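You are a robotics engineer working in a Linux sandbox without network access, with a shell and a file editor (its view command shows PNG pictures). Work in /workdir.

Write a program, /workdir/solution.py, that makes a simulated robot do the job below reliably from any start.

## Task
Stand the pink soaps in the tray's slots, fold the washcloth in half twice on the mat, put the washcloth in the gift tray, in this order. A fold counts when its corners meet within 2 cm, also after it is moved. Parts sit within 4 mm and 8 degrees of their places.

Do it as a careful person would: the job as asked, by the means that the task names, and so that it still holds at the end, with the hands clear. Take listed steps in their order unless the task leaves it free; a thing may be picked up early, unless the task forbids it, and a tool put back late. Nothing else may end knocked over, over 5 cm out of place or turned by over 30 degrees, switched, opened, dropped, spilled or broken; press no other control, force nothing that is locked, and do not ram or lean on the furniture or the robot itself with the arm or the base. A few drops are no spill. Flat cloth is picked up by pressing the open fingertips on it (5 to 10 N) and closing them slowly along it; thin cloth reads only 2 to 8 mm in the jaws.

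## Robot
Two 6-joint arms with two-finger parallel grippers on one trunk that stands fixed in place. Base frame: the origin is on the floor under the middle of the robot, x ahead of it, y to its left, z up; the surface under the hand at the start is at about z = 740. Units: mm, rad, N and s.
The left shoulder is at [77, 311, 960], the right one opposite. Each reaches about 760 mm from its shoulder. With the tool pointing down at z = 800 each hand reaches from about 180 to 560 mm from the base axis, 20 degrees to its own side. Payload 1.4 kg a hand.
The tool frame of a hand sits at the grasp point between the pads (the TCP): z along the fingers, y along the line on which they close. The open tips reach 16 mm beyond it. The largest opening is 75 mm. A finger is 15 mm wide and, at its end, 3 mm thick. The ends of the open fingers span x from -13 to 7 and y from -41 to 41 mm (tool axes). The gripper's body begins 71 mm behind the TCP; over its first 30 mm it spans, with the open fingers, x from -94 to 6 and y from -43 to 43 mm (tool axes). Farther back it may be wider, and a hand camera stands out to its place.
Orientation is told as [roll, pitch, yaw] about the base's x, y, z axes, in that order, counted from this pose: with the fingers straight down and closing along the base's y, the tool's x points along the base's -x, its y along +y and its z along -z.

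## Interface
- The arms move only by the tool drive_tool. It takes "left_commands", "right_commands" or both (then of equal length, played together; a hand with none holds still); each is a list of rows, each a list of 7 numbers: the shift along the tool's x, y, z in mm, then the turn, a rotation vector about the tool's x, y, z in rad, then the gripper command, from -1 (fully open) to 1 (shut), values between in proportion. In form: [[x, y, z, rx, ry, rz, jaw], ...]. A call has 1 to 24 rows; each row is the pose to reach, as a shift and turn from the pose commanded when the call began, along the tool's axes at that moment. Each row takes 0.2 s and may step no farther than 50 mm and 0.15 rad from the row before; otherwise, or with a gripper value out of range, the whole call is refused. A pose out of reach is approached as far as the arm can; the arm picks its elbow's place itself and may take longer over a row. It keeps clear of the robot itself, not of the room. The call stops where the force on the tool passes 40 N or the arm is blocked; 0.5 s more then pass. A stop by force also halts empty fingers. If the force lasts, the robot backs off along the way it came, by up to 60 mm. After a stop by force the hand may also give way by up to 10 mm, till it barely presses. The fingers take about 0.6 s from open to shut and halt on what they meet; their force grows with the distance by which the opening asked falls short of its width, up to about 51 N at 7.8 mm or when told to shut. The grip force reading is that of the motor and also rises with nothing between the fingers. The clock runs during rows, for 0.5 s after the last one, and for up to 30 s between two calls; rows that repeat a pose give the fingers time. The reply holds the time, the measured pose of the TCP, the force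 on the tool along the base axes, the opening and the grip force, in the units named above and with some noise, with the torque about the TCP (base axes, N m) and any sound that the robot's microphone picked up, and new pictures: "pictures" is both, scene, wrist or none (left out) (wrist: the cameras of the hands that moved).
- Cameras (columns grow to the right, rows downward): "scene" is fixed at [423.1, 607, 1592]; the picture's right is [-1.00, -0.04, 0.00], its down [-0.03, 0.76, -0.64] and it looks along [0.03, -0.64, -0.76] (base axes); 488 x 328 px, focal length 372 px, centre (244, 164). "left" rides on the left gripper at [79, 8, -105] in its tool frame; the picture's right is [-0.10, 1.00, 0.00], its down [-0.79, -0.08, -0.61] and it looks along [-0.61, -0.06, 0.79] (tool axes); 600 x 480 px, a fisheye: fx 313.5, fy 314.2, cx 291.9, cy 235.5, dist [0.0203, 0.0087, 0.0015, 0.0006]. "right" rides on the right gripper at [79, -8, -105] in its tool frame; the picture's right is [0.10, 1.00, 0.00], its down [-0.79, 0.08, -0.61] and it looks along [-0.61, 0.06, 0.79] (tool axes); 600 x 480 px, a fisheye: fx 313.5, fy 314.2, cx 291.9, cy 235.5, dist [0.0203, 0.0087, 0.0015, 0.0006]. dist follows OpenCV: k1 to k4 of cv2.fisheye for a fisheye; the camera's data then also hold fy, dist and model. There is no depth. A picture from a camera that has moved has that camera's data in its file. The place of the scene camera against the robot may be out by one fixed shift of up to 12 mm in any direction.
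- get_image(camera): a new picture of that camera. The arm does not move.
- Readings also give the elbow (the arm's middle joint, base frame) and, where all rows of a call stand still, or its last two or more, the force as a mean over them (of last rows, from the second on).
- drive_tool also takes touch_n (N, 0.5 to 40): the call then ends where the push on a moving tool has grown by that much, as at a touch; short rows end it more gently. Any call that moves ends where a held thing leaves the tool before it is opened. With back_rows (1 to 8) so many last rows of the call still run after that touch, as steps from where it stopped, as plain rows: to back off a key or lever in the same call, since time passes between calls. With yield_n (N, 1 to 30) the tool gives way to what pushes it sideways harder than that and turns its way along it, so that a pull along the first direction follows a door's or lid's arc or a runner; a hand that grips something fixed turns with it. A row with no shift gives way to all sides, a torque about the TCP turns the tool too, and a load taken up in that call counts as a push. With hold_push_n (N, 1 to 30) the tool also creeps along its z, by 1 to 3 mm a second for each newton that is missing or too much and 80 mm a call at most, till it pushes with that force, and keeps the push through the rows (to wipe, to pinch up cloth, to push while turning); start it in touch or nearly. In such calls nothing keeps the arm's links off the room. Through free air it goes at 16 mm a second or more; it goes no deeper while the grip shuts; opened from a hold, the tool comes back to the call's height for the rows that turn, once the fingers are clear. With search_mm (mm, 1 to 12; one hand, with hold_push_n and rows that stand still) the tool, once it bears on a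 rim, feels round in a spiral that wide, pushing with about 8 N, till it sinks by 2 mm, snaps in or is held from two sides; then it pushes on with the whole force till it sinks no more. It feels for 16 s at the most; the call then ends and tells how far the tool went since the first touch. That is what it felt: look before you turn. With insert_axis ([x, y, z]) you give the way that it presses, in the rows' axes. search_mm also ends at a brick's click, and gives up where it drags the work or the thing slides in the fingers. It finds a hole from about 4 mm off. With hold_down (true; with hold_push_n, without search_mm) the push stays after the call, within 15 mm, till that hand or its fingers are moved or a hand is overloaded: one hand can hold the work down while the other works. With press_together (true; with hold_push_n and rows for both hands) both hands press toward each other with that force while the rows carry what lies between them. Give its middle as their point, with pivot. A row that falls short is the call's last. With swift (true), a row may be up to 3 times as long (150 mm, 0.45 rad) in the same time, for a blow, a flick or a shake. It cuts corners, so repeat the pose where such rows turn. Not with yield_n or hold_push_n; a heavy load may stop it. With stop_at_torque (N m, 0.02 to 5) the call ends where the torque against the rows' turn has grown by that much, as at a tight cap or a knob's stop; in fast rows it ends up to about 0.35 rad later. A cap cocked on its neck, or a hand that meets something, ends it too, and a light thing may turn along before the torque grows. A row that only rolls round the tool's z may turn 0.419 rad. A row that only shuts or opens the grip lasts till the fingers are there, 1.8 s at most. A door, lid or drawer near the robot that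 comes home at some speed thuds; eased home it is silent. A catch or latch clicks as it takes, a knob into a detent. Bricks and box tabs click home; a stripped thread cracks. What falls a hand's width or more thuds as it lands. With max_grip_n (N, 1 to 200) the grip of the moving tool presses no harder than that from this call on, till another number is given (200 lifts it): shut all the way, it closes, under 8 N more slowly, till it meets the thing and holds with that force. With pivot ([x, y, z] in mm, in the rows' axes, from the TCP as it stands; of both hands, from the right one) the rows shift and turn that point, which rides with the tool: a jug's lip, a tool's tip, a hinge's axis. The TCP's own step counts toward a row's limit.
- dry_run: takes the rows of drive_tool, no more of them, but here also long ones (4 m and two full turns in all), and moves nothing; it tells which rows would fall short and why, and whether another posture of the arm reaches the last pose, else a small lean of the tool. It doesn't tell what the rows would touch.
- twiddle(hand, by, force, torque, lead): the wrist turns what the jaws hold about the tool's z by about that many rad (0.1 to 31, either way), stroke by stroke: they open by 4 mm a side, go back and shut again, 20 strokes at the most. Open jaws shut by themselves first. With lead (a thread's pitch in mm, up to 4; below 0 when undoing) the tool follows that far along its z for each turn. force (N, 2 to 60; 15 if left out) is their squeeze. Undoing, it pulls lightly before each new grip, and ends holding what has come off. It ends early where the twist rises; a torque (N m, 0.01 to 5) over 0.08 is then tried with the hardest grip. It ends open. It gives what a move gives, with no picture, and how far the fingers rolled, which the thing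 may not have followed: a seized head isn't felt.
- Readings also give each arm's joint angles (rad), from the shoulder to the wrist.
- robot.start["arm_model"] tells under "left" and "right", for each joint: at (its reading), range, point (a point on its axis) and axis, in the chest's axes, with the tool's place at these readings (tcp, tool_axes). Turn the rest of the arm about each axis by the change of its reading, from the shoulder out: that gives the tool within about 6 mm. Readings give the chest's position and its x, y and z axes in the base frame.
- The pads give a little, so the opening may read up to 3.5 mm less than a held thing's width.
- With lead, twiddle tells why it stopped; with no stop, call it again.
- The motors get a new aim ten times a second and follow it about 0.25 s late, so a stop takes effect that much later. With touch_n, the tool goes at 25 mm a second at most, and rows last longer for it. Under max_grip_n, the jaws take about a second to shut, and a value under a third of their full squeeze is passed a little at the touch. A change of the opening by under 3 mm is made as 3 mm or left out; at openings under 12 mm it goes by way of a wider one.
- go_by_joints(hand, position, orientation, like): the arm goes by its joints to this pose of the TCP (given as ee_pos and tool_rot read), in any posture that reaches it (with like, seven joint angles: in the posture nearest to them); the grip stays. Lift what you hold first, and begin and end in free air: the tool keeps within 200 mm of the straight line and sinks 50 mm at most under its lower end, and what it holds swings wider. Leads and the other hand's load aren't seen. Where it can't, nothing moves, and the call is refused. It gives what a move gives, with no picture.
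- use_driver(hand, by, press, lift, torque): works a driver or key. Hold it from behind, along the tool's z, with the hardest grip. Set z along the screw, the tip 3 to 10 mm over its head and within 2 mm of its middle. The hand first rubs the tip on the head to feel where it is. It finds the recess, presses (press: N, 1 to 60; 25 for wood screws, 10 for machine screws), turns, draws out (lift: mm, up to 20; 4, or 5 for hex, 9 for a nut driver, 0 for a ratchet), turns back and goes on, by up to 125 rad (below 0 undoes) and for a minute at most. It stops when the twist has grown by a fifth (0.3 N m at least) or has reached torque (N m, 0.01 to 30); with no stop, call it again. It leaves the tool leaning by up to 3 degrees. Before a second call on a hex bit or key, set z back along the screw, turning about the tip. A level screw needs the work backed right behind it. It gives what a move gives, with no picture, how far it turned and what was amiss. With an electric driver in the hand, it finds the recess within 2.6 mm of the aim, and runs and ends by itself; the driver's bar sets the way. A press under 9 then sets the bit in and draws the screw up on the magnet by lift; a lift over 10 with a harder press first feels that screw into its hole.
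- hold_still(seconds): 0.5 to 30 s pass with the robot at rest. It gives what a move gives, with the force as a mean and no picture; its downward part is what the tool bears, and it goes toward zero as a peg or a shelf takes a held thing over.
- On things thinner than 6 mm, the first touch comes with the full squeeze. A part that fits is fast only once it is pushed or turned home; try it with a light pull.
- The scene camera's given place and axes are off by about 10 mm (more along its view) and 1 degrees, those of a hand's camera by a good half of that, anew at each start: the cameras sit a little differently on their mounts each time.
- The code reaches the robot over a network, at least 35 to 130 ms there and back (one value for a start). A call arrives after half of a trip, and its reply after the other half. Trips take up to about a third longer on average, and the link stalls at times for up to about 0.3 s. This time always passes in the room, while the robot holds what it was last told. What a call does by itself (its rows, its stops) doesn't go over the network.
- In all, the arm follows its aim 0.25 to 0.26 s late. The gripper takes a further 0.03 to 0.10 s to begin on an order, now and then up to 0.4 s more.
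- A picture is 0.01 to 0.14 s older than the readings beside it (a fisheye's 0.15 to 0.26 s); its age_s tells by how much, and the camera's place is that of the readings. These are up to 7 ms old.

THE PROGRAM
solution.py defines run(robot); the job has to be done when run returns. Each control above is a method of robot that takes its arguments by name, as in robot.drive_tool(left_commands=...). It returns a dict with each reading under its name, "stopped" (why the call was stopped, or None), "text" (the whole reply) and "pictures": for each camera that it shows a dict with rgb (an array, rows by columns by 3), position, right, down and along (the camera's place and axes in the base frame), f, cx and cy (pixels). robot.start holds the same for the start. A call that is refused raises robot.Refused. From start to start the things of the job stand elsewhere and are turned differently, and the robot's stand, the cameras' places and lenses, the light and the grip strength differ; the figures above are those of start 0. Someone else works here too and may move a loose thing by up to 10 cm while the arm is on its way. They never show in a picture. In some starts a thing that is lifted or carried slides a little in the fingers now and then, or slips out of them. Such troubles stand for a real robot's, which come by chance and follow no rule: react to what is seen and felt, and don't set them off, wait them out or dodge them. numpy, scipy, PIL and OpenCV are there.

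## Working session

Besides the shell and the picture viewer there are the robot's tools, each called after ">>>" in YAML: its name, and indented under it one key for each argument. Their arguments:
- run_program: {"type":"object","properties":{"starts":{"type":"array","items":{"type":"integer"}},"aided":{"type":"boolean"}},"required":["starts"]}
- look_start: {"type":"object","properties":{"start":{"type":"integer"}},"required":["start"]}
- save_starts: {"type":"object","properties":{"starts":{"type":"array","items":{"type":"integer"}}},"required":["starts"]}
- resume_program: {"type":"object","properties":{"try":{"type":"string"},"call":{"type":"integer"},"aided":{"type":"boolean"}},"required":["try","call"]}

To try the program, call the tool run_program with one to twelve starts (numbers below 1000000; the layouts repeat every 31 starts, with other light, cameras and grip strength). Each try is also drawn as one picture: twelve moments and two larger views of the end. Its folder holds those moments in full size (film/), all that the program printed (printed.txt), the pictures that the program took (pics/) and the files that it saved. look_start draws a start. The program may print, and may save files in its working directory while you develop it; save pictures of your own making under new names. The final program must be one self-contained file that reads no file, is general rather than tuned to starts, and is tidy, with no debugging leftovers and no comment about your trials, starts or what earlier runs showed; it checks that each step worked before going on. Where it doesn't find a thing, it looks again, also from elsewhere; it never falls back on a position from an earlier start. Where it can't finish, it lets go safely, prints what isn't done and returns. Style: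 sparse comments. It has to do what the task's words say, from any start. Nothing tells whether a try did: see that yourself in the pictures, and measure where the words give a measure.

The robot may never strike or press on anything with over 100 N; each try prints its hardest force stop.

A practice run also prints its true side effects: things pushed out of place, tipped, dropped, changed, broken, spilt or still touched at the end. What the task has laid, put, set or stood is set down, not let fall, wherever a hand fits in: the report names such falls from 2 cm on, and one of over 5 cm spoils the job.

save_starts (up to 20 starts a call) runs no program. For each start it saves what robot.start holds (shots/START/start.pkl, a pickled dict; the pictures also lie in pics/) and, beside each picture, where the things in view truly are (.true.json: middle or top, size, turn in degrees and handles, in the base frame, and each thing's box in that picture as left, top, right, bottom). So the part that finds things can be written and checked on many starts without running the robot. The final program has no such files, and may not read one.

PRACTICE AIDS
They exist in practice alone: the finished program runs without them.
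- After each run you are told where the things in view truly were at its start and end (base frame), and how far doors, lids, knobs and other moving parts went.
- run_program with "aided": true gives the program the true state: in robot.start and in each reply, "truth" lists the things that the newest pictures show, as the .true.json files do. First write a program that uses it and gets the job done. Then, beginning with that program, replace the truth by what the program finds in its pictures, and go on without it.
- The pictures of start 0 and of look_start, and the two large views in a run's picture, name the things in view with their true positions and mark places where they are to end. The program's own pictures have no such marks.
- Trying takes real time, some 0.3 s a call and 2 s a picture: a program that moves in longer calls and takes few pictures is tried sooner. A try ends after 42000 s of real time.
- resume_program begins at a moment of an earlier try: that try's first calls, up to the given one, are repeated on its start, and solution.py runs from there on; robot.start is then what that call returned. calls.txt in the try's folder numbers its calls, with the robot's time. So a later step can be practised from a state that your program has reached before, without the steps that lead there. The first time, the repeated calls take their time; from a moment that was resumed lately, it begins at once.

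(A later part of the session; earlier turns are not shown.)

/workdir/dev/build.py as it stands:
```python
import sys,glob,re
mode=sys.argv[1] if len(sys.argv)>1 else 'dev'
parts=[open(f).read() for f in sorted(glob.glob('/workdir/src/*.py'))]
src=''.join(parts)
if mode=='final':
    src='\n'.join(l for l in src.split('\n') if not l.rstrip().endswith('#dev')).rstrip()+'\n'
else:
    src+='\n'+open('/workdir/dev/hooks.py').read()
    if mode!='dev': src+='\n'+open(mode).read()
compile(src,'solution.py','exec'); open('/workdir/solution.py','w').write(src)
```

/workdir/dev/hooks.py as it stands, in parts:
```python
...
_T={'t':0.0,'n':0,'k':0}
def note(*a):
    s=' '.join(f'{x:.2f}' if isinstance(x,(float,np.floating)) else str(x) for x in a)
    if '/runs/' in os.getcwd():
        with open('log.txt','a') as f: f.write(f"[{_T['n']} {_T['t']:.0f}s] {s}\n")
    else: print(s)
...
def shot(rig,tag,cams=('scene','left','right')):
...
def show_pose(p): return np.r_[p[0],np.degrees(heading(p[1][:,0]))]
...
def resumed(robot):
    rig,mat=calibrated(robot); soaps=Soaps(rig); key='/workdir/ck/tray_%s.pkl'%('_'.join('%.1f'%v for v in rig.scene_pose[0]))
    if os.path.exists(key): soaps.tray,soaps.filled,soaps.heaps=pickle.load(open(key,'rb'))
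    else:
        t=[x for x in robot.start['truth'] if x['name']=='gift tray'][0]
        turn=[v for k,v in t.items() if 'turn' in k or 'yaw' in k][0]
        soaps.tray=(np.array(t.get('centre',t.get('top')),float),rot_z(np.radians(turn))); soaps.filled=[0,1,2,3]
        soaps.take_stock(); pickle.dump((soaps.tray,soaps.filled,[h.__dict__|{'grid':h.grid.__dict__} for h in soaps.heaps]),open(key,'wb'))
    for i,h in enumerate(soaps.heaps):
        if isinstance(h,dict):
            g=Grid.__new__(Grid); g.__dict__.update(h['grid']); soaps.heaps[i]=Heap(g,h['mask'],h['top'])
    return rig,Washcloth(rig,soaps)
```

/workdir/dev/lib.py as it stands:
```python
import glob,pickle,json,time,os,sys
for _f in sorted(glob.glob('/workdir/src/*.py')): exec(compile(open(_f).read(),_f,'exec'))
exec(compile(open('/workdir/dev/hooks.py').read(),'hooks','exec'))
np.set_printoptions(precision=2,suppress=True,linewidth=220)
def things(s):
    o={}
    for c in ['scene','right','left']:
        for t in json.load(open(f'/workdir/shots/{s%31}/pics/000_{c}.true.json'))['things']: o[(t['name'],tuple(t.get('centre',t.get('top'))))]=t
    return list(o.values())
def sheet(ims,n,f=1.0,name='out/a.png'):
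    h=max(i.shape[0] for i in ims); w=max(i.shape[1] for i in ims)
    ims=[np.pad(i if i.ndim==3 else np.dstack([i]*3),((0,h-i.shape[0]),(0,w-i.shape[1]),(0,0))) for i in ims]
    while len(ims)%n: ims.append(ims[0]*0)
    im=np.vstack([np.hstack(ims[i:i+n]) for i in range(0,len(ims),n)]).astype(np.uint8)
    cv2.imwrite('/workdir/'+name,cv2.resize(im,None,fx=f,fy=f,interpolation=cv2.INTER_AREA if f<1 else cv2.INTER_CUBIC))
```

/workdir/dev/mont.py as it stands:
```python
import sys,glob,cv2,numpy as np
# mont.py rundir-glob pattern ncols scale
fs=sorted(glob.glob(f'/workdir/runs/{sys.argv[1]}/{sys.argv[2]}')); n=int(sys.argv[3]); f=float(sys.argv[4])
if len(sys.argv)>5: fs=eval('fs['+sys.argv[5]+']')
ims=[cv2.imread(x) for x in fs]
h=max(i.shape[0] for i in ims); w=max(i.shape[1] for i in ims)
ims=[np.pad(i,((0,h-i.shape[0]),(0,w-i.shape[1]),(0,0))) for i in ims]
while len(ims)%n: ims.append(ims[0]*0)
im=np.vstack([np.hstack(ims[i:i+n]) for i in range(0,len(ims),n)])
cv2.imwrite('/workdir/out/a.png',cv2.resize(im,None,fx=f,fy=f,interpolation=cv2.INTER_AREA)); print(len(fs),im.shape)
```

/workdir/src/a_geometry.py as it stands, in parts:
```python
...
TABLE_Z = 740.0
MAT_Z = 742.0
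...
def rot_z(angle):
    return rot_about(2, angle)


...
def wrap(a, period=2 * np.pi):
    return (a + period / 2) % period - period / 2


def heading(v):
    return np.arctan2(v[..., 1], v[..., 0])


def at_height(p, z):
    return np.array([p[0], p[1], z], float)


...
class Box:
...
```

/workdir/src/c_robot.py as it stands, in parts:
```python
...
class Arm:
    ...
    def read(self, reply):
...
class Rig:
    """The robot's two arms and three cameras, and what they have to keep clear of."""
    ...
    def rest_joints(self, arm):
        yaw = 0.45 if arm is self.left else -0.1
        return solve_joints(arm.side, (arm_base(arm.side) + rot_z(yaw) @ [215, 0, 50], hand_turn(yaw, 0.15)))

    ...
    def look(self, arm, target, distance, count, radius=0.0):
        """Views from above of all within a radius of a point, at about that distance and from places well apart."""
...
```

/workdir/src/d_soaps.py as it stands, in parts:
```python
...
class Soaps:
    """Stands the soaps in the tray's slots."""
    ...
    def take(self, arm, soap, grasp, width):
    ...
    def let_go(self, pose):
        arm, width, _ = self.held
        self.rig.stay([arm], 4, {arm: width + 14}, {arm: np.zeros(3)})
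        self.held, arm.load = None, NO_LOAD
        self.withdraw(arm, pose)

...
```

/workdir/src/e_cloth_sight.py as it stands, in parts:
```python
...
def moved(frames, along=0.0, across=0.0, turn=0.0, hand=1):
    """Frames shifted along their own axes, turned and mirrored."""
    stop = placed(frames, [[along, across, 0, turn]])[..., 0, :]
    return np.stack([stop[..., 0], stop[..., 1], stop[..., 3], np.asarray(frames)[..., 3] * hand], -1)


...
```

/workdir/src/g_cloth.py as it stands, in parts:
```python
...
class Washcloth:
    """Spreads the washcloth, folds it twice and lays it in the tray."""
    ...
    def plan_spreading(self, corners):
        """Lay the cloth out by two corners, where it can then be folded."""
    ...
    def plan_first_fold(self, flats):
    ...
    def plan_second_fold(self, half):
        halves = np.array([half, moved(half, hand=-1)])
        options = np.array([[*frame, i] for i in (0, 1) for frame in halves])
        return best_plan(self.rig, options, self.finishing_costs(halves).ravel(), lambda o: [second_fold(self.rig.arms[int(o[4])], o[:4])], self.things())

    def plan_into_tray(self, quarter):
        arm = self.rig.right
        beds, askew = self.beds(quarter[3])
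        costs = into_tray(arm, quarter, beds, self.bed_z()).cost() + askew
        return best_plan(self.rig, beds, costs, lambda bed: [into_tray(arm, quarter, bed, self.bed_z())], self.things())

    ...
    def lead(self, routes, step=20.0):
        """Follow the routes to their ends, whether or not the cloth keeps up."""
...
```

```bash
cd /workdir && cat src/b_vision.py
```

```text
# ---------------------------------------------------------------- pictures

def sample(image, pixels):
    pixels = np.asarray(pixels, np.float32)
    shape = pixels.shape[:-1]
    out = cv2.remap(image, pixels.reshape(-1, shape[-1], 2), None, cv2.INTER_LINEAR,
                    borderMode=cv2.BORDER_CONSTANT, borderValue=0)
    return out.reshape(shape + image.shape[2:])


def disc(radius):
    return cv2.getStructuringElement(cv2.MORPH_ELLIPSE, (2 * int(radius) + 1,) * 2)


def ramp(x, low, high):
    return np.clip((x - low) / (high - low), 0, 1).astype(np.float32)


def given_pose(picture):
    axes = np.array([picture["right"], picture["down"], picture["along"]], float).T
    return np.array(picture["position"], float), rot(rotvec(axes))


class Grid:
    """A level raster over the table, indexed by x and then y."""

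    def __init__(self, centre, half, step):
        self.step = step
        self.origin = np.asarray(centre[:2], float) - half
        self.shape = tuple(np.round(2 * np.broadcast_to(half, 2) / step).astype(int) + 1)
        self.xy = self.origin + step * np.moveaxis(np.indices(self.shape), 0, -1)

    def points(self, z):
        return np.dstack([self.xy, np.broadcast_to(float(z), self.shape)])

    def place(self, index):
        return self.origin + self.step * np.asarray(index, float)

    def read(self, image, points):
        index = (np.asarray(points)[..., :2] - self.origin) / self.step
        return sample(image.astype(np.float32), np.atleast_2d(index[..., ::-1])).reshape(index.shape[:-1])

    def box(self, pose, half):
        local = to_local(pose, self.points(pose[0][2]))
        return (np.abs(local[..., :2]) <= half[:2]).all(-1)


class Heap:
    """Something shapeless that covers the marked cells of a grid up to a height."""

    def __init__(self, grid, mask, top):
        self.grid, self.mask, self.top = grid, mask, top
        self.distance = ndimage.distance_transform_edt(~mask) * grid.step if mask.any() else np.full(grid.shape, 1e3)

    def gap(self, points):
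        index = np.clip(np.round((points[..., :2] - self.grid.origin) / self.grid.step).astype(int), 0, np.array(self.grid.shape) - 1)
        beside, above = self.distance[index[..., 0], index[..., 1]], points[..., 2] - self.top
        return np.where(beside > 0, np.hypot(beside, np.maximum(above, 0)), above)


class View:
    """A picture with its camera's pose. red and blue are log colour ratios against green, zero on the table."""

    def __init__(self, picture, pose, white=None, hidden=None):
        self.pose = pose
        self.focal = np.array([picture["f"], picture.get("fy", picture["f"])], float)
        self.centre = np.array([picture["cx"], picture["cy"]], float)
        self.dist = picture.get("dist")
        rgb = picture["rgb"].astype(np.float32)
        smooth = np.log(cv2.GaussianBlur(rgb, (0, 0), 0.8) + 2)
        chroma = smooth[..., [0, 2]] - smooth[..., 1:2]
        self.rgb = cv2.GaussianBlur(rgb, (0, 0), 0.5)
        self.grey = self.rgb.mean(2)
        self.level = np.percentile(self.grey, 85)
        self.white = self.table_colour(chroma) if white is None else white
        self.red, self.blue = np.moveaxis((chroma - self.white).astype(np.float32), 2, 0)
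        self.open = np.ones_like(self.grey) if hidden is None else (~hidden).astype(np.float32)
        self.open[self.grey < 0.06 * self.level] = 0
        self.lit = ramp(self.grey, 0.1 * self.level, 0.2 * self.level)

    def unmasked(self):
        view = copy.copy(self)
        view.open = np.ones_like(self.open)
        return view

    def table_colour(self, chroma):
        pixels = self.project(Grid((500, -50), np.array([250, 450]), 8).points(TABLE_Z))
        grey, colour = sample(self.grey, pixels).ravel(), sample(chroma, pixels).reshape(-1, 2)
        plain = (grey > 5) & (colour[:, 1] > -0.35) & (colour[:, 0] - colour[:, 1] < 0.45)
        return np.median(colour[plain & (grey >= np.percentile(grey[plain], 60))], axis=0)

    def bend(self, angle):
        k, s = self.dist, angle * angle
        return 1 + s * (k[0] + s * (k[1] + s * (k[2] + s * k[3])))

    def project(self, points):
        X = to_local(self.pose, points)
        if self.dist is None:
            return X[..., :2] / np.maximum(X[..., 2:], 1e-3) * self.focal + self.centre
        radius = norm(X[..., :2]) + 1e-9
        angle = np.arctan2(radius, X[..., 2])
        return X[..., :2] * (angle * self.bend(angle) / radius)[..., None] * self.focal + self.centre

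    def rays(self, pixels):
        m = (np.asarray(pixels, float) - self.centre) / self.focal
        radius = norm(m) + 1e-9
        angle = np.arctan(radius)
        if self.dist is not None:
            for _ in range(8):
                angle = radius / self.bend(angle)
        local = np.concatenate([m * (np.sin(angle) / radius)[..., None], np.cos(angle)[..., None]], -1)
        return local @ self.pose[1].T

    def on_plane(self, pixels, z):
        rays = self.rays(pixels)
        return self.pose[0] + rays * ((z - self.pose[0][2]) / np.minimum(rays[..., 2], -1e-3))[..., None]

    def look_up(self, image, points):
        return sample(image, self.project(points))

    def sees(self, points):
        return self.look_up(self.open, points) > 0.9

    def wood(self):
        hue = -self.blue / np.maximum(self.red, 0.02)
        return ramp(self.red, 0.1, 0.16) * ramp(hue, 0.8, 1.1) * ramp(-hue, -2.7, -2.3) * self.lit

    def yellow(self):
        return ramp(-self.blue, 0.22, 0.34) * ramp(-self.blue - 2.4 * self.red, -0.04, 0.04) * self.lit

    def green(self):
        return ramp(-self.red, 0.14, 0.22) * self.lit

    def pink(self):
        return ramp(self.red + 0.8 * self.blue, 0.05, 0.13) * ramp(self.red, 0.08, 0.14) * self.lit

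    def plain(self):
        return ramp(-np.abs(self.red + 0.02), -0.13, -0.08) * ramp(-np.abs(self.blue), -0.18, -0.12) * self.lit


# ---------------------------------------------------------------- fitting outlines

def outline(corners, step, inset=2.0):
    """Points along a closed outline, and its direction at each."""
    points, directions = [], []
    for a, b in zip(corners, np.roll(corners, -1, axis=0)):
        length = norm(b - a)
        along = np.linspace(inset, length - inset, max(int(length / step), 2))
        points.append(a + along[:, None] * (b - a) / length)
        directions.append(np.tile((b - a) / length, (len(along), 1)))
    return np.vstack(points), np.vstack(directions)


def level_outline(centre, half, step):
    """Points round a level rectangle, with the direction along it and the one out of it."""
    corners = np.array([[1, -1, 0], [1, 1, 0], [-1, 1, 0], [-1, -1, 0]]) * [half[0], half[1], 0] + centre
    points, along = outline(corners.astype(float), step, 2.5)
    return points, along, np.cross(along, UP)


def mat_model(eye):
    points, along, out = level_outline([0, 0, 0], [MAT_HALF] * 2, 6)
    points[((eye - points) * out).sum(1) > 0, 2] -= 1.5
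    return [(points, along, out, is_mat_edge)]


def tray_model(eye, filled=()):
    points, along, out = level_outline([0, 0, TRAY_HEIGHT], TRAY_HALF, 5)
    points[((eye - points) * out).sum(1) > 0, 2] = 0
    slots = [(*level_outline([SLOT_X, y, TRAY_HEIGHT], SLOT_HALF, 3), is_slot_edge) for i, y in enumerate(SLOT_YS) if i not in filled]
    return [(points, along, out, is_tray_edge)] + slots


def soap_model(eye):
    """The rounded edges between a face that is turned to the eye and one that is not."""
    edges = []
    for axis, a, b in itertools.product(range(3), (-1, 1), (-1, 1)):
        first, second, direction = np.roll(np.eye(3), -axis - 1, axis=0)
        middle = (a * first + b * second) * (SOAP_HALF - SOAP_ROUNDING)
        if (a * first @ (eye - middle) > 0) != (b * second @ (eye - middle) > 0):
            out = unit(np.cross(direction, eye - middle))
            out *= np.sign(out @ (a * first + b * second))
            span = np.arange(3 - SOAP_HALF[axis], SOAP_HALF[axis] - 2.9, 0.75 if axis == 1 else 1.2)[:, None]
            test = is_soap_end if axis == 1 and middle[2] > 0 else is_soap_edge
            edges.append((middle + SOAP_ROUNDING * out + span * direction, 0 * span + direction, 0 * span + out, test))
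    return edges


def is_mat_edge(inside, outside):
    ratio = np.log((outside.grey + 1e-3) / (inside.grey + 1e-3))
    return ((ratio > 0.2) & (ratio < 1.0) & (inside.grey > 0.22) & (np.abs(inside.red + 0.06) < 0.07)
            & (np.abs(inside.blue - 0.02) < 0.11) & (np.abs(outside.red) < 0.07) & (np.abs(outside.blue) < 0.12))


def is_wood(side):
    return (side.red > 0.12) & (side.blue < -0.9 * side.red) & (side.blue > -2.6 * side.red)


def is_tray_edge(inside, outside):
    return is_wood(inside) & (outside.red < 0.09) & (outside.blue > -0.17) & (outside.grey > 0.25)


def is_slot_edge(inside, outside):
    return is_wood(outside) & (inside.red > 0.08) & (inside.blue < -0.6 * inside.red) & (outside.grey > 1.12 * inside.grey)


def is_soap_end(inside, outside):
    """An edge that can't be the border of a pale stripe."""
    soapy = (inside.red > -0.03) & (inside.blue > -0.22) & (inside.grey > 0.15)
    apart = (outside.grey < 0.8 * inside.grey) | (outside.blue < -0.28)
    return soapy & apart & (outside.red + 0.8 * outside.blue < 0.08) & (outside.soap < 0.5)


def is_soap_edge(inside, outside):
    pink_inside, pink_outside = (side.red + 0.8 * side.blue for side in (inside, outside))
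    pink = (pink_inside > 0.07) & (inside.grey > 0.15) & (pink_outside < np.maximum(0.06, 0.4 * pink_inside))
    return (pink & (outside.soap < 0.5)) | ((inside.soap > 0.3) & is_soap_end(inside, outside))


class Shades:
    def __init__(self, values):
        self.grey, self.red, self.blue, self.soap = np.moveaxis(values, -1, 0)


def soap_mask(view, distance):
    """The soaps with their pale stripes filled in, as seen from that far."""
    radius = np.clip(5.5 * view.focal[0] / distance, 2, 16)
    return cv2.morphologyEx(view.pink(), cv2.MORPH_CLOSE, disc(radius))


def trace_edges(view, layers, points, along, out, test, reach):
    """For each model point: the outward normal in the picture, the edge's offset along it, whether one was found."""
    pixels = view.project(points)
    tangent = unit(view.project(points + 0.5 * along) - pixels)
    normal = tangent[:, ::-1] * [1, -1]
    normal *= np.sign(((view.project(points + 0.5 * out) - pixels) * normal).sum(1))[:, None]
    line = pixels[:, None] + np.arange(-reach - 4, reach + 5)[None, :, None] * normal[:, None]
    profile = [sum(sample(layer, line + s * tangent[:, None]) for s in (-1.2, 0, 1.2)) / 3 for layer in layers]
    colour, shades, clear = profile
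    slope = norm(colour[:, 4:-2] - colour[:, 2:-4])
    before, here, after = slope[:, :-2], slope[:, 1:-1], slope[:, 2:]
    good = (here >= before) & (here > after) & (here > 0.3 * norm(colour[:, 7:-1] - colour[:, 1:-7]))
    good &= test(Shades(shades[:, 1:-7]), Shades(shades[:, 7:-1])) & (np.minimum(clear[:, 1:-7], clear[:, 7:-1]) > 0.99)
    offsets = np.arange(-reach, reach + 1)
    merit = good * here * np.exp(-(offsets / reach) ** 2)
    best = (np.arange(len(points)), merit.argmax(1))
    a, b, c = before[best], here[best], after[best]
    offset = offsets[best[1]] + np.clip(0.5 * (a - c) / np.minimum(a - 2 * b + c, -1e-9), -0.5, 0.5)
    return normal, offset, merit[best] > 0, clear[:, reach + 4] > 0.99


class Fit:
    """A model laid onto the edges in some views. The guess is trusted within sigmas along the given axes."""

    def __init__(self, views, model, guess, sigmas, reaches, axes=np.eye(3)):
        self.pose = guess
        turn = np.kron(np.eye(2), axes)
        prior = turn @ np.diag(np.asarray(sigmas, float) ** -2) @ turn.T
        layers = []
        for view in views:
            soap = soap_mask(view, norm(view.pose[0] - guess[0])) if model is soap_model else 0 * view.grey
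            layers.append((view.rgb, np.dstack([view.grey / view.level, view.red, view.blue, soap]).astype(np.float32), view.open))
        for reach in reaches:
            rows, offsets = self.measure(views, layers, model, reach)
            drift = np.r_[self.pose[0] - guess[0], rotvec(self.pose[1] @ guess[1].T)]
            step = np.zeros(6)
            for scale in (reach, reach / 2, reach / 4, reach / 6, reach / 8):
                weights = 1 / (1 + ((offsets - rows @ step) / max(scale, 0.5)) ** 2) / max(reach / 3, 1) ** 2
                self.information = rows.T @ (rows * weights[:, None])
                step = np.linalg.solve(self.information + prior, rows.T @ (weights * offsets) - prior @ drift)
            self.pose = self.pose[0] + step[:3], rot(step[3:]) @ self.pose[1]
        self.support = int((np.abs(offsets - rows @ step) < 1.0).sum())
        self.spread = np.sqrt(np.diag(np.linalg.inv(self.information + prior)))

    def measure(self, views, layers, model, reach):
        rows, offsets, self.in_sight = [], [], 0
        self.marks = []  #dev
        for view, layer in zip(views, layers):
            for points, along, out, test in model(to_local(self.pose, view.pose[0])):
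                points, along, out = to_world(self.pose, points), along @ self.pose[1].T, out @ self.pose[1].T
                normal, offset, found, in_sight = trace_edges(view, layer, points, along, out, test, reach)
                pixels = view.project(points)
                slope = np.stack([((view.project(points + 0.1 * e) - pixels) * normal).sum(1) for e in np.eye(3)], 1) / 0.1
                rows.append(np.hstack([slope, np.cross(points - self.pose[0], slope)])[found])
                offsets.append(offset[found])
                self.in_sight += int(in_sight.sum())
                self.marks.append((view, pixels, pixels + offset[:, None] * normal, found))  #dev
        return np.vstack(rows), np.concatenate(offsets)


# ---------------------------------------------------------------- finding things

WORK_AREA = ((470, -130), np.array([400, 640]))


def match_shape(grid, images, template, radius, turns):
    """The best score at each cell, and the turn that gives it. template(x, y) gives one weight map per image."""
    span = np.arange(-int(radius / grid.step), int(radius / grid.step) + 1) * grid.step
    X, Y = np.meshgrid(span, span, indexing="ij")
    best, best_turn = np.full(grid.shape, -np.inf), np.zeros(grid.shape)
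    for turn in turns:
        c, s = np.cos(turn), np.sin(turn)
        weights = template(c * X + s * Y, c * Y - s * X)
        score = sum(cv2.filter2D(image.astype(np.float32), -1, weight.astype(np.float32), borderType=cv2.BORDER_CONSTANT)
                    for image, weight in zip(images, weights))
        best_turn[score > best] = turn
        best = np.maximum(best, score)
    return best, best_turn


def share(region):
    return region / max(region.sum(), 1)


def box_distance(x, y, half):
    return np.maximum(np.abs(x) - half[0], np.abs(y) - half[1])


def peaks(grid, score, turn, z, count, apart):
    score = score.copy()
    for _ in range(count):
        index = np.unravel_index(score.argmax(), score.shape)
        yield score[index], (at_height(grid.place(index), z), rot_z(turn[index]))
        score[norm(grid.xy - grid.place(index)) < apart] = -np.inf


def find_mat(view):
    """The mat's fit in one view, its x axis leading away from the robot; None if it doesn't show."""
    grid = Grid(*WORK_AREA, 6)
    points = grid.points(MAT_Z)
    plain = view.look_up(view.plain() * view.open, points)
    shade = np.log(np.maximum(view.look_up(view.grey, points), 1) / view.level)
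    teal = plain * ramp(-view.look_up(cv2.blur(view.red, (5, 5)), points), 0.015, 0.04) * ramp(shade, -1.6, -1.3)
    bright = plain * ramp(shade, -0.65, -0.3)

    def template(x, y):
        d = box_distance(x, y, [MAT_HALF] * 2)
        inner, outer = share((d < 0) & (d > -20)), share((d > 0) & (d < 20))
        return inner - outer, outer - inner, 2 * share(d < 0)

    score, turn = match_shape(grid, [teal, bright, view.look_up(view.yellow(), points)], template, 275, np.arange(0, np.pi / 2, 0.05))
    fits = []
    for _, (centre, R) in peaks(grid, score, turn, MAT_Z, 3, 50):
        guess = centre, rot_z(heading(centre) + wrap(heading(R[:, 0]) - heading(centre), np.pi / 2))
        scale = view.focal[0] / norm(view.pose[0] - centre)
        reaches = [max(int(r * scale), 3) for r in (40, 28, 18, 10, 6, 3, 3)]
        fits.append(Fit([view], mat_model, guess, [30, 30, 25, 0.07, 0.07, 0.1], reaches))
    fit = max(fits, key=lambda f: f.support)
    return fit if fit.support >= 70 else None


def find_tray(views, before=None, filled=()):
    """The tray's fit in some views; None if it doesn't show. Filled slots hide which way round it is, so it keeps that."""
    grid = Grid(*WORK_AREA, 5)
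    woods, darks, seen = [], [], []
    for view in views:
        wood, top = view.wood(), grid.points(TABLE_Z + TRAY_HEIGHT)
        covered = view.look_up(np.maximum(1 - view.lit * view.open, view.pink()), top)
        seen.append(view.look_up(np.ones_like(wood), top) * (1 - covered))
        woods.append(np.minimum(view.look_up(wood, top), view.look_up(np.maximum(wood, 1 - view.lit), grid.points(TABLE_Z + 3))))
        shade = np.log(view.look_up(view.grey, top) + 2)
        darks.append(ramp(cv2.morphologyEx(shade, cv2.MORPH_BLACKHAT, disc(4)), 0.1, 0.4) * view.look_up(np.maximum(wood, 1 - view.lit), top))
    total = np.maximum(sum(seen), 1)
    wood = sum(s * (2 * w - 1) for s, w in zip(seen, woods)) / total
    dark = sum(s * d for s, d in zip(seen, darks)) / total

    def template(x, y):
        d = box_distance(x, y, TRAY_HALF)
        slots = np.any([box_distance(x - SLOT_X, y - slot, SLOT_HALF) < 0 for slot in SLOT_YS], axis=0)
        return share(d < 0) - 0.7 * share((d > 0) & (d < 25)), share(slots) - share((d < 0) & (x > 55) & ~slots)

    score, turn = match_shape(grid, [wood, dark], template, 200, np.arange(0, 2 * np.pi, 0.07))
    guesses = [compose(pose, (np.zeros(3), rot_z(flip))) for _, pose in peaks(grid, score, turn, TABLE_Z, 2, 80) for flip in (0, np.pi)]
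    guesses = [guess for guess in guesses if not filled or guess[1][:, 0] @ before[1][:, 0] >= 0]
    model = functools.partial(tray_model, filled=filled)
    fit = max((Fit(views, model, guess, [15, 15, 3, 0.015, 0.015, 0.1], (8, 5, 4, 3, 3)) for guess in guesses), key=lambda f: f.support)
    return fit if fit.support >= max(100, 0.3 * fit.in_sight) else None


def hull(views, masks, points, least=1.5):
    """For each point, the share of the views that see it in which it lies on the mask."""
    seen = sum(view.look_up(view.open, points) for view in views)
    return sum(view.look_up(mask * view.open, points) for view, mask in zip(views, masks)) / np.maximum(seen, least)


def find_heap(views, masks, top):
    grid = Grid(*WORK_AREA, 5)
    mask = (hull(views, masks, grid.points(TABLE_Z + 12), 1) > 0.7).astype(np.uint8)
    return Heap(grid, cv2.morphologyEx(mask, cv2.MORPH_OPEN, disc(2)) > 0, top)


def soap_cover(views, soap):
    """The share of a soap's body that shows as soap in the views."""
    points = to_world(soap, np.array(list(itertools.product((-0.8, -0.3, 0.3, 0.8), repeat=3))) * SOAP_HALF)[None]
    return hull(views, [soap_mask(view, norm(view.pose[0] - soap[0])) for view in views], points, 0.5).mean()


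def fit_resting_soap(views, guess, slack, reaches):
    """The fit of a soap that stands or lies level; None unless the views bear it out."""
    fit = Fit(views, soap_model, guess, [slack, slack, 0.4, 0.002, 0.002, slack / 40], reaches)
    snap_fit('soap', fit, 70)  #dev
    fit.cover = soap_cover(views, fit.pose)
    return fit if fit.support >= max(25, 0.2 * fit.in_sight) and fit.cover > 0.7 else None


def fit_held_soap(view, guess, tool):
    """The fit of a soap in the fingers: where it was, unless the view speaks clearly for a slide."""
    views = [view.unmasked()]
    still = Fit(views, soap_model, guess, [0.7, 0.5, 0.7, 0.003, 0.004, 0.003], (6, 4, 3, 3), tool[1])
    slides = [Fit(views, soap_model, shifted(guess, tool[1][:, 0] * along - drop * UP), [2, 0.5, 2, 0.003, turn, 0.003], (14, 8, 5, 3, 3), tool[1])
              for along, drop in ((0, 0), (-5, 0), (5, 0), (0, 7), (0, 14)) for turn in (0.004, 0.08)]
    slid = max(slides, key=lambda fit: fit.support - 40 * norm(rotvec(fit.pose[1] @ guess[1].T)))
    note('held', diff(still.pose, guess), still.support, 'SLID' * (slid.support > 1.15 * still.support + 6), diff(slid.pose, guess), slid.support)  #dev
    return slid if slid.support > 1.15 * still.support + 6 else still


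def find_soaps(views):
    """The poses of the soaps that stand or lie on the bench."""
    grid = Grid(*WORK_AREA, 3)
    masks = [soap_mask(view, 1.15 * (view.pose[0][2] - TABLE_Z)) for view in views]
    low, middle, high = (hull(views, masks, grid.points(z)) ** 2 for z in (748, 760, 786))
    guesses = []
    for tilt, half, images in ((0, SOAP_HALF[:2], (low + middle + high) / 3), (np.pi / 2, SOAP_HALF[::2], (low + middle - high) / 2)):
        def template(x, y):
            d = box_distance(x, y, half)
            return [share(d < 0) - 0.7 * share((d > 0) & (d < 9))]

        score, turn = match_shape(grid, [images], template, 50, np.arange(0, np.pi, 0.1))
        for value, (centre, R) in peaks(grid, score, turn, TABLE_Z + (12.5 if tilt else 27.5), 8, 26):
            if value > 0.25:
                guesses.append((centre, R @ rot_x(tilt)))
    fits = filter(None, (fit_resting_soap(views, guess, 6, (8, 6, 4, 3, 3)) for guess in guesses))
    soaps = []
    for fit in sorted(fits, key=lambda f: -f.support):
        inside = Box(fit.pose, 0.6 * SOAP_HALF).corners()
        if all(Box(soap, SOAP_HALF).gap(np.vstack([inside, fit.pose[0]])).min() > 0 for soap in soaps):
            soaps.append(fit.pose)
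            note('  soap', fit.pose[0], np.degrees(heading(fit.pose[1][:, 0])), abs(fit.pose[1][2, 1]) < 0.7, fit.support, fit.in_sight, fit.cover)  #dev
    return soaps


def fingertips(greys):
    """The pixels of the two open fingertips and the mask of the gripper, from pictures at various poses."""
    grey = np.percentile(greys, 80, axis=0).astype(np.float32)
    local = cv2.GaussianBlur(cv2.dilate(grey, disc(45)), (0, 0), 10)
    dark = cv2.morphologyEx((grey < 0.5 * np.minimum(local, np.percentile(grey, 70))).astype(np.uint8), cv2.MORPH_OPEN, disc(1))
    labels, _ = ndimage.label(dark)
    height, width = grey.shape
    gripper = labels == np.bincount(labels[-60:, width // 3:2 * width // 3].ravel())[1:].argmax() + 1
    tips = []
    for first, last in ((width // 5, width // 2), (width // 2, 4 * width // 5)):
        top = np.nonzero(gripper[:, first:last].any(1))[0][0]
        rows, columns = np.nonzero(gripper[top:top + 4, first:last])
        tips.append([first + columns.mean(), top + rows.mean()])
    return np.array(tips), gripper
```

```bash
cd /workdir && cat > dev/off.py <<'E'
exec(open('/workdir/dev/lib.py').read())
class Rb:
    def __init__(s,S): s.start=pickle.load(open(f'/workdir/shots/{S}/start.pkl','rb'))
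    def get_image(s,camera): return {'stopped':None,'text':'','pictures':s.start['pictures']}
def setup(S):
    rig=Rig(Rb(S)); T=things(S)
    mat=[t for t in T if t['name']=='mat'][0]; tray=[t for t in T if t['name']=='gift tray' and 'centre' in t][0]
    c=np.array(mat['top'],float); yaw=heading(c)+wrap(np.radians(mat['yaw'])-heading(c),np.pi/2)
    rig.mat=(at_height(c,MAT_Z),rot_z(yaw))
    soaps=Soaps(rig); soaps.tray=(at_height(tray['centre'],TABLE_Z),rot_z(np.radians(tray['yaw']))); soaps.filled=[0,1,2,3]
    bar=[t for t in T if 'banded' in t['name']]
    soaps.heaps=[None]+[Box((np.array(b['centre'],float),rot_z(np.radians(b['yaw']))),np.array(b['size'])/2) for b in bar[:1]]
    for a in rig.arms: a.q=a.goal=rig.rest_joints(a)
    cloth=[t for t in T if t['name']=='washcloth'][0]
    return rig,Washcloth(rig,soaps),cloth,T
E
cat > dev/t26.py <<'E'
exec(open('/workdir/dev/off.py').read())
for S in map(int,sys.argv[1:]):
    rig,w,cloth,T=setup(S)
    if S==0:
        for t in T: print(t)
    C=np.array(cloth['own_corners'])[:,:2]; mid=np.array(cloth.get('centre',cloth.get('top')))[:2]
    corners=[(C[i],heading(mid-C[i]),0) for i in (3,2)]
    print('==',S,rig.mat[0],np.degrees(heading(rig.mat[1][:,0])),'tray',show_pose(w.soaps.tray),C[[3,2]].ravel())
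    t=time.time(); p=w.plan_spreading(corners); print(' spread',p is not None,time.time()-t)
    if not p: continue
    flat=p[0]
    t=time.time(); p=w.plan_first_fold([flat]); print(' fold1',p is not None,time.time()-t)
    if not p: continue
    half=p[0][:4]
    t=time.time(); p=w.plan_second_fold(half); print(' fold2',p is not None,time.time()-t)
    if not p: continue
    quarter=moved(p[0][:4],across=-CLOTH_HALF/2)
    t=time.time(); p=w.plan_into_tray(quarter); print(' tray',p is not None,time.time()-t)
E
python3 dev/t26.py 0 4 7 12
```

```text
{'name': 'gift tray', 'centre': [533.0, -296.0, 756.0], 'size': [260.0, 208.0, 30.0], 'yaw': -12.0, 'tilt': 1, 'foot_top_z': [740.0, 772.0], 'box': [-71, 236, 37, 338]}
{'name': 'guest soap', 'centre': [344.0, 283.0, 767.0], 'size': [54.0, 24.0, 54.0], 'yaw': -115.0, 'tilt': 0, 'foot_top_z': [740.0, 794.0], 'box': [122, 164, 182, 218]}
{'name': 'guest soap', 'centre': [536.0, 206.0, 767.0], 'size': [54.0, 24.0, 54.0], 'yaw': -7.0, 'tilt': 0, 'foot_top_z': [740.0, 794.0]}
{'name': 'guest soap', 'centre': [369.0, 190.0, 767.0], 'size': [54.0, 24.0, 54.0], 'yaw': -35.0, 'tilt': 0, 'foot_top_z': [740.0, 794.0], 'box': [80, 185, 118, 244]}
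{'name': 'guest soap', 'centre': [522.0, 152.0, 767.0], 'size': [54.0, 24.0, 54.0], 'yaw': 161.0, 'tilt': 0, 'foot_top_z': [740.0, 794.0], 'box': [104, 270, 136, 318]}
{'name': 'washcloth', 'centre': [441.0, -27.0, 760.0], 'corners': [[518.0, -118.0, 767.0], [516.0, -23.0, 752.0], [392.0, 100.0, 747.0], [309.0, -40.0, 754.0]], 'top_z': 798.0, 'own_corners': [[454.0, -25.0, 745.0], [529.0, -109.0, 745.0], [321.0, -20.0, 745.0], [446.0, 112.0, 746.0]], 'lies_open': 0.4, 'box': [-14, 180, 90, 303]}
{'name': 'mat', 'top': [488.0, -40.0, 742.0], 'size': [340.0, 340.0], 'yaw': -90.0}
{'name': 'gift tray', 'top': [500.0, -289.0, 746.0], 'size': [180.0, 196.0], 'yaw': -12.0}
{'name': 'brown mailer right front ear', 'centre': [369.0, 433.0, 741.0], 'handles': [[373.0, 416.0, 741.0]], 'moves': 'turns', 'axis': [-1.0, 0.0, 0.0], 'pivot': [367.0, 455.0, 741.0], 'now': -0.0, 'shut_open': [90.0, 0.0], 'box': [260, 165, 303, 206]}
{'name': 'brown mailer front wall', 'centre': [368.0, 540.0, 741.0], 'moves': 'turns', 'axis': [0.0, 1.0, 0.0], 'pivot': [396.0, 540.0, 741.0], 'now': 0.0, 'shut_open': [90.0, 0.0], 'box': [299, 153, 447, 208]}
{'name': 'brown mailer right outer wall', 'centre': [447.0, 424.0, 741.0], 'moves': 'turns', 'axis': [-1.0, 0.0, 0.0], 'pivot': [447.0, 452.0, 741.0], 'now': -0.0, 'shut_open': [90.0, 0.0], 'box': [254, 203, 306, 270]}
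{'name': 'brown mailer right wall top', 'centre': [447.0, 393.0, 741.0], 'moves': 'turns', 'axis': [-1.0, 0.0, 0.0], 'pivot': [447.0, 397.0, 741.0], 'now': -0.0, 'shut_open': [90.0, 0.0], 'box': [250, 209, 265, 269]}
{'name': 'brown mailer', 'centre': [447.0, 540.0, 741.0], 'size': [176.0, 103.0, 3.0], 'yaw': -90.0, 'tilt': 0, 'foot_top_z': [740.0, 743.0], 'box': [300, 195, 440, 268]}
{'name': 'brown mailer right inner wall', 'centre': [447.0, 363.0, 741.0], 'handles': [[447.0, 344.0, 741.0]], 'moves': 'turns', 'axis': [-1.0, 0.0, 0.0], 'pivot': [447.0, 390.0, 741.0], 'now': -0.0, 'shut_open': [90.0, 0.0], 'box': [214, 210, 261, 269]}
{'name': 'brown mailer left front ear', 'centre': [369.0, 647.0, 741.0], 'handles': [[373.0, 664.0, 741.0]], 'moves': 'turns', 'axis': [1.0, 0.0, 0.0], 'pivot': [367.0, 625.0, 741.0], 'now': -0.0, 'shut_open': [90.0, 0.0], 'box': [436, 160, 477, 198]}
{'name': 'banded soap bar', 'centre': [448.0, 270.0, 755.0], 'size': [105.0, 51.0, 30.0], 'yaw': -4.0, 'tilt': 0, 'foot_top_z': [740.0, 770.0], 'box': [141, 215, 187, 268]}
== 0 [488. -40. 742.] 4.770832022195275e-15 tray [ 533. -296.  740.  -12.] [446. 112. 321. -20.]
  plan [468.  20.   0.   1.] cost 1.32 0.36 [('left', [[-32.0, 10.0], [-75.0, 30.0]]), ('right', [[-63.0, -10.0], [75.0, 30.0]])]
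 spread True 0.8270511627197266
  plan [448.   0.   0.   1. 468.  20.   0.   1.] cost 2.08 0.24 [('left', [[-90.0, 10.0], [-90.0, 10.0]]), ('right', [[90.0, 20.0], [90.0, 20.0]])]
 fold1 True 0.4581794738769531
  plan [448.   0.   0.   1.   0.] cost 0.15 0.12 [('left', [[-0.0, 20.0], [-0.0, 20.0]])]
 fold2 True 0.00942683219909668
  plan [ 499.74 -288.93   -0.21    1.  ] cost 0.03 0.03 [('right', [[0.0, 10.0], [-12.0, 10.0]])]
 tray True 0.007610321044921875
== 4 [ 423. -338.  742.] -45.0 tray [ 195. -584.  740. -135.] [ 507. -284.  326. -259.]
 spread False 1.0839803218841553
== 7 [488. -90. 742.] 4.770832022195275e-15 tray [ 449. -356.  740.   75.] [ 361.   46.  288. -112.]
  plan [468. -10.   0.   1.] cost 1.72 0.42 [('left', [[-25.0, 0.0], [-75.0, 30.0]]), ('right', [[-76.0, -20.0], [45.0, 30.0]])]
 spread True 0.765754222869873
  plan [508. -50.   0.   1. 468. -10.   0.   1.] cost 2.88 0.61 [('left', [[-90.0, 40.0], [-90.0, 40.0]]), ('right', [[90.0, 20.0], [90.0, 20.0]])]
 fold1 True 0.4634239673614502
  plan [508. -50.   0.   1.   1.] cost 0.30 0.49 [('right', [[-0.0, 40.0], [0.0, 40.0]])]
 fold2 True 0.009178638458251953
  plan [ 440.2  -388.84    4.45    1.  ] cost 0.03 0.03 [('right', [[0.0, 10.0], [-105.0, 10.0]])]
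 tray True 0.007197856903076172
== 12 [438.  10. 742.] 6.1623246953355635e-15 tray [ 487. -245.  740.  -56.] [354. 163. 241.   7.]
  plan [418. 110.   0.   1.] cost 2.28 0.34 [('left', [[30.0, 0.0], [-15.0, 20.0]]), ('right', [[-27.0, 0.0], [75.0, 30.0]])]
 spread True 0.7493932247161865
  plan [418.   30.    5.5   1.  418.  110.    0.    1. ] cost 1.59 0.69 [('left', [[-90.0, -10.0], [-135.0, -10.0]]), ('right', [[90.0, 20.0], [45.0, 20.0]])]
 fold1 True 0.4452779293060303
  plan [418.   30.    5.5   1.    0. ] cost 0.03 0.03 [('left', [[-45.0, 10.0], [-45.0, 10.0]])]
 fold2 True 0.010421991348266602
  plan [ 467.99 -216.81   -0.98    1.  ] cost 0.00 0.00 [('right', [[-45.0, 0.0], [-56.0, 0.0]])]
 tray True 0.00862884521484375
```

```bash
cd /workdir && python3 dev/t26.py $(seq 1 30) 2>&1 | grep -v "^{" | awk '/^==/{printf "\n%s %s%s%s tray %s %s %s %s %s|",$2,$3,$4,$5,$(NF-9),$(NF-8),$(NF-7),$(NF-6),$(NF-5)} /plan/{for(i=1;i<=NF;i++) if($i=="cost") printf " %s",$(i+1)} /False/{printf " %s FAIL",$1}'
```

```text
1 [388.10.742.] tray tray [ 568. -210. 740.| 1.89 0.44 0.12 0.12
2 [438.-40.742.] tray tray [ 484. -313. 740.| 0.71 0.87 0.03 0.00
3 [488.-40.742.] tray tray [ 546. -293. 740.| 2.37 1.55 0.15 0.12
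4 [423.-338. tray [ 195. -584. 740. -135.]| spread FAIL
5 [488.10.742.] tray tray [ 495. -287. 740.| 0.77 0.38 0.06 0.03
6 [488.-90.742.] tray tray [ 581. -365. 740.| 1.79 0.65 0.12 0.12
7 [488.-90.742.] tray [ 449. -356. 740. 75.]| 1.72 2.88 0.30 0.03
8 [387.-303. tray [ 248. -549. 740. -159.]| 2.25 0.40 0.00 0.00
9 [488.10.742.] tray tray [ 561. -225. 740.| 1.85 2.86 0.06 tray FAIL
10 [438.-40.742.] tray tray [ 421. -287. 740.| 1.69 2.78 0.00 tray FAIL
11 [388.-40.742.] tray tray [ 612. -166. 740.| 4.35 fold1 FAIL
12 [438.10.742.] tray tray [ 487. -245. 740.| 2.28 1.59 0.03 0.00
13 [488.-40.742.] tray tray [ 543. -320. 740.| 1.32 0.54 0.06 0.03
14 [388.10.742.] tray tray [ 474. -243. 740.| 2.28 0.94 0.00 0.00
15 [388.10.742.] tray tray [ 622. -127. 740.| 2.30 0.65 0.28 0.28
16 [388.-40.742.] tray tray [ 455. -348. 740.| spread FAIL
17 [388.10.742.] tray tray [ 489. -300. 740.| 0.44 0.00 0.00 0.00
18 [388.10.742.] tray tray [ 533. -242. 740.| 1.28 0.42 0.03 0.03
19 [488.-40.742.] tray tray [ 592. -303. 740.| 2.18 0.74 0.27 0.27
20 [488.10.742.] tray tray [ 516. -243. 740.| 2.47 2.75 0.03 0.03
21 [423.-338. tray [ 303. -593. 740. -82.]| 2.98 0.89 0.03 0.00
22 [387.-303. tray [ 221. -486. 740. 27.]| 2.72 0.31 0.00 0.00
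23 [438.-40.742.] tray tray [ 444. -362. 740.| 0.47 0.07 0.03 0.00
24 [438.-40.742.] tray tray [ 516. -244. 740.| 2.18 4.20 0.03 0.00
25 [438.-40.742.] tray tray [ 478. -289. 740.| 1.71 3.83 0.40 0.12
26 [488.10.742.] tray tray [ 494. -243. 740.| 2.42 4.52 0.06 0.03
27 [388.10.742.] tray tray [ 468. -312. 740.| 0.35 0.00 0.00 0.00
28 [438.10.742.] tray tray [ 431. -278. 740.| 1.11 1.47 0.00 0.00
29 [488.10.742.] tray tray [ 432. -308. 740.| 0.55 0.27 0.06 0.03
30 [488.-90.742.] tray tray [ 535. -350. 740.| 0.81 0.70 0.03 0.00
```

```bash
cd /workdir && python3 - <<'E'
s=open('dev/hooks.py').read()
s=s.replace("""        t=[x for x in robot.start['truth'] if x['name']=='gift tray'][0]
""","""        import json,re
        S=int(re.search(r'start(\\d+)',os.getcwd()).group(1))%31
        t=[x for c in ('scene','right','left') for x in json.load(open(f'/workdir/shots/{S}/pics/000_{c}.true.json'))['things'] if x['name']=='gift tray' and 'centre' in x][0]
""")
open('dev/hooks.py','w').write(s)
E
cat > exp/e21.py <<'E'
def run(robot):
    rig,w=resumed(robot)
    o=w.look(None,150,MAT_Z+6)
    cs=o.corners()
    note('corners',[(c[0],np.degrees(c[1]),c[2]) for c in cs])
    flat,routes=w.plan_spreading(cs[:2])
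    _T['frame']=flat
    w.take(CORNER_GRIP,routes,o); shot(rig,'taken')
    w.lead(routes); shot(rig,'led')
    w.let_go(list(routes),45)
    o=w.look(flat[:2],200,MAT_Z+4)
E
python3 dev/build.py exp/e21.py; ls runs | tail -8; ls runs/032_start0 | head; tail -3 runs/032_start0/calls.txt
```

```text
029_start0
030_start0
031_start0
032_start0
033_start12
033_start29
033_start4
033_start7
calls.txt
d002_tray.jpg
d003_soap.jpg
d004_soap.jpg
d005_soap.jpg
d006_soap.jpg
d007_soap.jpg
d008_soap.jpg
d009_soap.jpg
d010_soap.jpg
213 385.6 s drive_tool
214 387.6 s drive_tool
215 389.2 s drive_tool
```

>>> resume_program:
  try: "032_start0"
  call: 141
  aided: true

```text
start 0: the program ran to its end; ended at 364 s after 60 calls; force stops 0; side effects: none; picture: runs/034_start0/film.png
truly, at the start (base frame, mm): gift tray middle [533.0, -296.0, 756.0], turned -12.0 degrees; guest soap middle [344.0, 283.0, 767.0], turned -115.0 degrees; guest soap middle [536.0, 206.0, 767.0], turned -7.0 degrees; guest soap middle [369.0, 190.0, 767.0], turned -35.0 degrees; guest soap middle [522.0, 152.0, 767.0], turned 161.0 degrees; washcloth middle [441.0, -27.0, 760.0], its own corners [[454.0, -25.0, 745.0], [529.0, -109.0, 745.0], [321.0, -20.0, 745.0], [446.0, 112.0, 746.0]], 40% lying open; mat top [488.0, -40.0, 742.0], turned -90.0 degrees; gift tray top [500.0, -289.0, 746.0], turned -12.0 degrees; brown mailer right front ear middle [369.0, 433.0, 741.0], turned to -0.0 degrees (shut 90.0, open 0.0); brown mailer front wall middle [368.0, 540.0, 741.0], turned to 0.0 degrees (shut 90.0, open 0.0); brown mailer right outer wall middle [447.0, 424.0, 741.0], turned to -0.0 degrees (shut 90.0, open 0.0); brown mailer right wall top middle [447.0, 393.0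, 741.0], turned to -0.0 degrees (shut 90.0, open 0.0); brown mailer middle [447.0, 540.0, 741.0], turned -90.0 degrees; brown mailer right inner wall middle [447.0, 363.0, 741.0], turned to -0.0 degrees (shut 90.0, open 0.0); brown mailer left front ear middle [369.0, 647.0, 741.0], turned to -0.0 degrees (shut 90.0, open 0.0); banded soap bar middle [448.0, 270.0, 755.0], turned -4.0 degrees
truly, at the end (base frame, mm): gift tray middle [531.0, -296.0, 756.0], turned -12.0 degrees; guest soap middle [638.0, -243.0, 774.0], turned 167.0 degrees; guest soap middle [617.0, -340.0, 773.0], turned 167.0 degrees; guest soap middle [606.0, -389.0, 772.0], turned 167.0 degrees; guest soap middle [628.0, -292.0, 773.0], turned -13.0 degrees; washcloth middle [519.0, 21.0, 757.0], its own corners [[417.0, 102.0, 745.0], [443.0, -58.0, 750.0], [570.0, -60.0, 745.0], [577.0, 118.0, 745.0]], 39% lying open; mat top [488.0, -40.0, 742.0], turned -90.0 degrees; gift tray top [498.0, -288.0, 746.0], turned -12.0 degrees; brown mailer right front ear middle [369.0, 433.0, 741.0], turned to -0.0 degrees (shut 90.0, open 0.0); brown mailer front wall middle [368.0, 540.0, 741.0], turned to 0.0 degrees (shut 90.0, open 0.0); brown mailer right wall top middle [447.0, 393.0, 741.0], turned to -0.0 degrees (shut 90.0, open 0.0); brown mailer right inner wall middle [447.0, 363.0, 741.0], turned to -0.0 degrees (shut 90.0, open 0.0); brown mailer right outer wall middle [447.0, 424.0, 741.0], turned to -0.0 degrees (shut 90.0, open 0.0); banded soap bar middle [448.0, 270.0, 755.0], turned -4.0 degrees; brown mailer middle [447.0, 540.0, 741.0], turned -90.0 degrees; brown mailer right back ear middle [525.0, 433.0, 741.0], turned to 0.0 degrees (shut 90.0, open 0.0)
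truly, parts that move: brown mailer right front ear turns from 90 (shut) to 0 (open) degrees: -0 at the start, -0 to -0 on the way, -0 at the end; brown mailer front wall turns from 90 (shut) to 0 (open) degrees: 0 at the start, 0 to 0 on the way, 0 at the end; brown mailer right outer wall turns from 90 (shut) to 0 (open) degrees: -0 at the start, -0 to -0 on the way, -0 at the end; brown mailer right wall top turns from 90 (shut) to 0 (open) degrees: -0 at the start, -0 to -0 on the way, -0 at the end; brown mailer right inner wall turns from 90 (shut) to 0 (open) degrees: -0 at the start, -0 to -0 on the way, -0 at the end; brown mailer left front ear turns from 90 (shut) to 0 (open) degrees: -0 at the start, -0 to -0 on the way, -0 at the end; brown mailer right back ear turns from 90 (shut) to 0 (open) degrees: 0 at the start, 0 to 0 on the way, 0 at the end; brown mailer right lid wing turns from 90 (shut) to 0 (open) degrees: 0 at the start, 0 to 0 on the way, 0 at the end
```

```bash
cd /workdir && cat runs/034_start0/log.txt; ls runs/034_start0; python3 dev/mont.py '034_start0' 'd*[ne][ned].jpg' 1 0.9
```

```text
[12 282s]   slot cover 0 1.00
[12 282s]   slot cover 1 1.00
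[12 282s]   slot cover 2 1.00
[12 282s]   slot cover 3 0.98
[12 282s] tray [ 527.57 -297.88  741.17  -12.33] 330 464 [0, 1, 2, 3]
[21 298s]   soap [ 604.08 -393.5   768.38] -11.70 True 416 793 0.91
[21 298s]   soap [ 615.06 -343.16  768.25] 166.90 True 373 781 0.90
[21 298s]   soap [ 626.47 -293.57  768.8 ] -9.92 True 339 927 0.87
[21 298s]   soap [ 637.92 -246.01  767.9 ] -12.62 True 239 924 0.79
[31 319s] look right [423.13 -12.66] 29476 True [np.float64(0.6718473489694854), np.float64(1.1984212709879218), np.float64(1.2955745330276938), np.float64(2.061323350572333), np.float64(2.596181800785274), np.float64(2.6303350486730217), np.float64(2.851659658496824), np.float64(2.954127928854373), np.float64(2.9741854631936055), np.float64(3.002291383572129)] C (451,-26,3) (526,-110,3) (318,-21,3) (443,111,4) span 236
[31 319s] corners [(array([440.17, 109.43]), np.float64(-122.73389800949708), np.float64(0.6718473489694854)), (array([309.04, -39.55]), np.float64(11.222320707387784), np.float64(1.1984212709879218)), (array([ 519.46, -124.27]), np.float64(120.97665223067571), np.float64(1.2955745330276938)), (array([515.88, -23.09]), np.float64(-175.63357090821916), np.float64(2.061323350572333)), (array([359.53,  75.14]), np.float64(-14.930000552637583), np.float64(2.596181800785274)), (array([412.21, -91.36]), np.float64(79.64934402661713), np.float64(2.6303350486730217)), (array([ 478.34, -113.48]), np.float64(60.341446732105766), np.float64(2.851659658496824)), (array([477.95,  32.51]), np.float64(-145.45792332629495), np.float64(2.954127928854373)), (array([371.57, -77.57]), np.float64(68.15216937162332), np.float64(2.9741854631936055)), (array([334.38,   5.62]), np.float64(-31.837622627516726), np.float64(3.002291383572129))]
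[31 319s]   plan [465.05  19.16  -0.     1.  ] cost 1.17 0.26 [('left', [[-3.0, 0.0], [-15.0, 20.0]]), ('right', [[-49.0, 0.0], [75.0, 30.0]])]
[35 326s]    settle [-1.3   0.83  0.5   0.01  0.38 -0.16] [ 0.36 -0.38  0.72 -0.33  0.23  0.11]
[36 328s]    settle [ 0.16 -0.56  1.16 -0.02 -0.6   0.39] [ 0.26 -0.39  0.63 -0.34  0.24  0.11]
[38 332s] pressed (array([-0.74,  0.33,  0.83]), array([-0.1,  1.2,  7.8])) (array([-1.07, -0.88,  0.12]), array([-1.4, -2.5,  8.6]))
[40 338s] shut (7.8, array([-0.72, -0.94,  0.8 ])) (7.1, array([ 3.46,  3.35, -0.1 ])) C (-14,-45,3) (61,-129,3) (-144,-33,14) (-26,79,3) span 227
[43 338s] taken ('l', [423, 83, 759], 7.8, [2, -1, 9]) ('r', [342, -30, 758], 7.1, [-1, -1, 9]) [[454, -25, 745], [529, -109, 745], [324, -12, 756], [443, 99, 745]] 0.37 797.00
[47 350s] led (6.7, array([  0.69, -28.34,   8.04])) (6.7, array([-2.56, 23.02, 12.08])) C (-52,82,3) (-25,-78,8) (103,-99,14) (126,89,18) span 238
[50 350s] led ('l', [573, 103, 779], 6.7, [-6, -2, 0]) ('r', [572, -77, 781], 6.7, [2, 4, 0]) [[417, 102, 745], [443, -58, 750], [571, -79, 756], [595, 109, 760]] 0.35 798.00
[60 364s] look right [512.19  25.54] 29951 True [np.float64(1.0181651394725706), np.float64(1.3693140068387808), np.float64(1.949462539993059), np.float64(2.1172379955733196), np.float64(2.3351311171519695), np.float64(2.550725430468455), np.float64(2.989280789869414), np.float64(3.2694333015215093)] C (-52,82,3) (-25,-78,8) (102,-80,3) (108,98,3) span 223
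calls.txt
d004_outline.jpg
d005_taken.jpg
d006_led.jpg
d008_outline.jpg
film
film.png
k001_tray.pkl
k002_stock.pkl
k003_cloth.pkl
k007_cloth.pkl
log.txt
pics
printed.txt
solution.py
4 (1920, 1477, 3)
```

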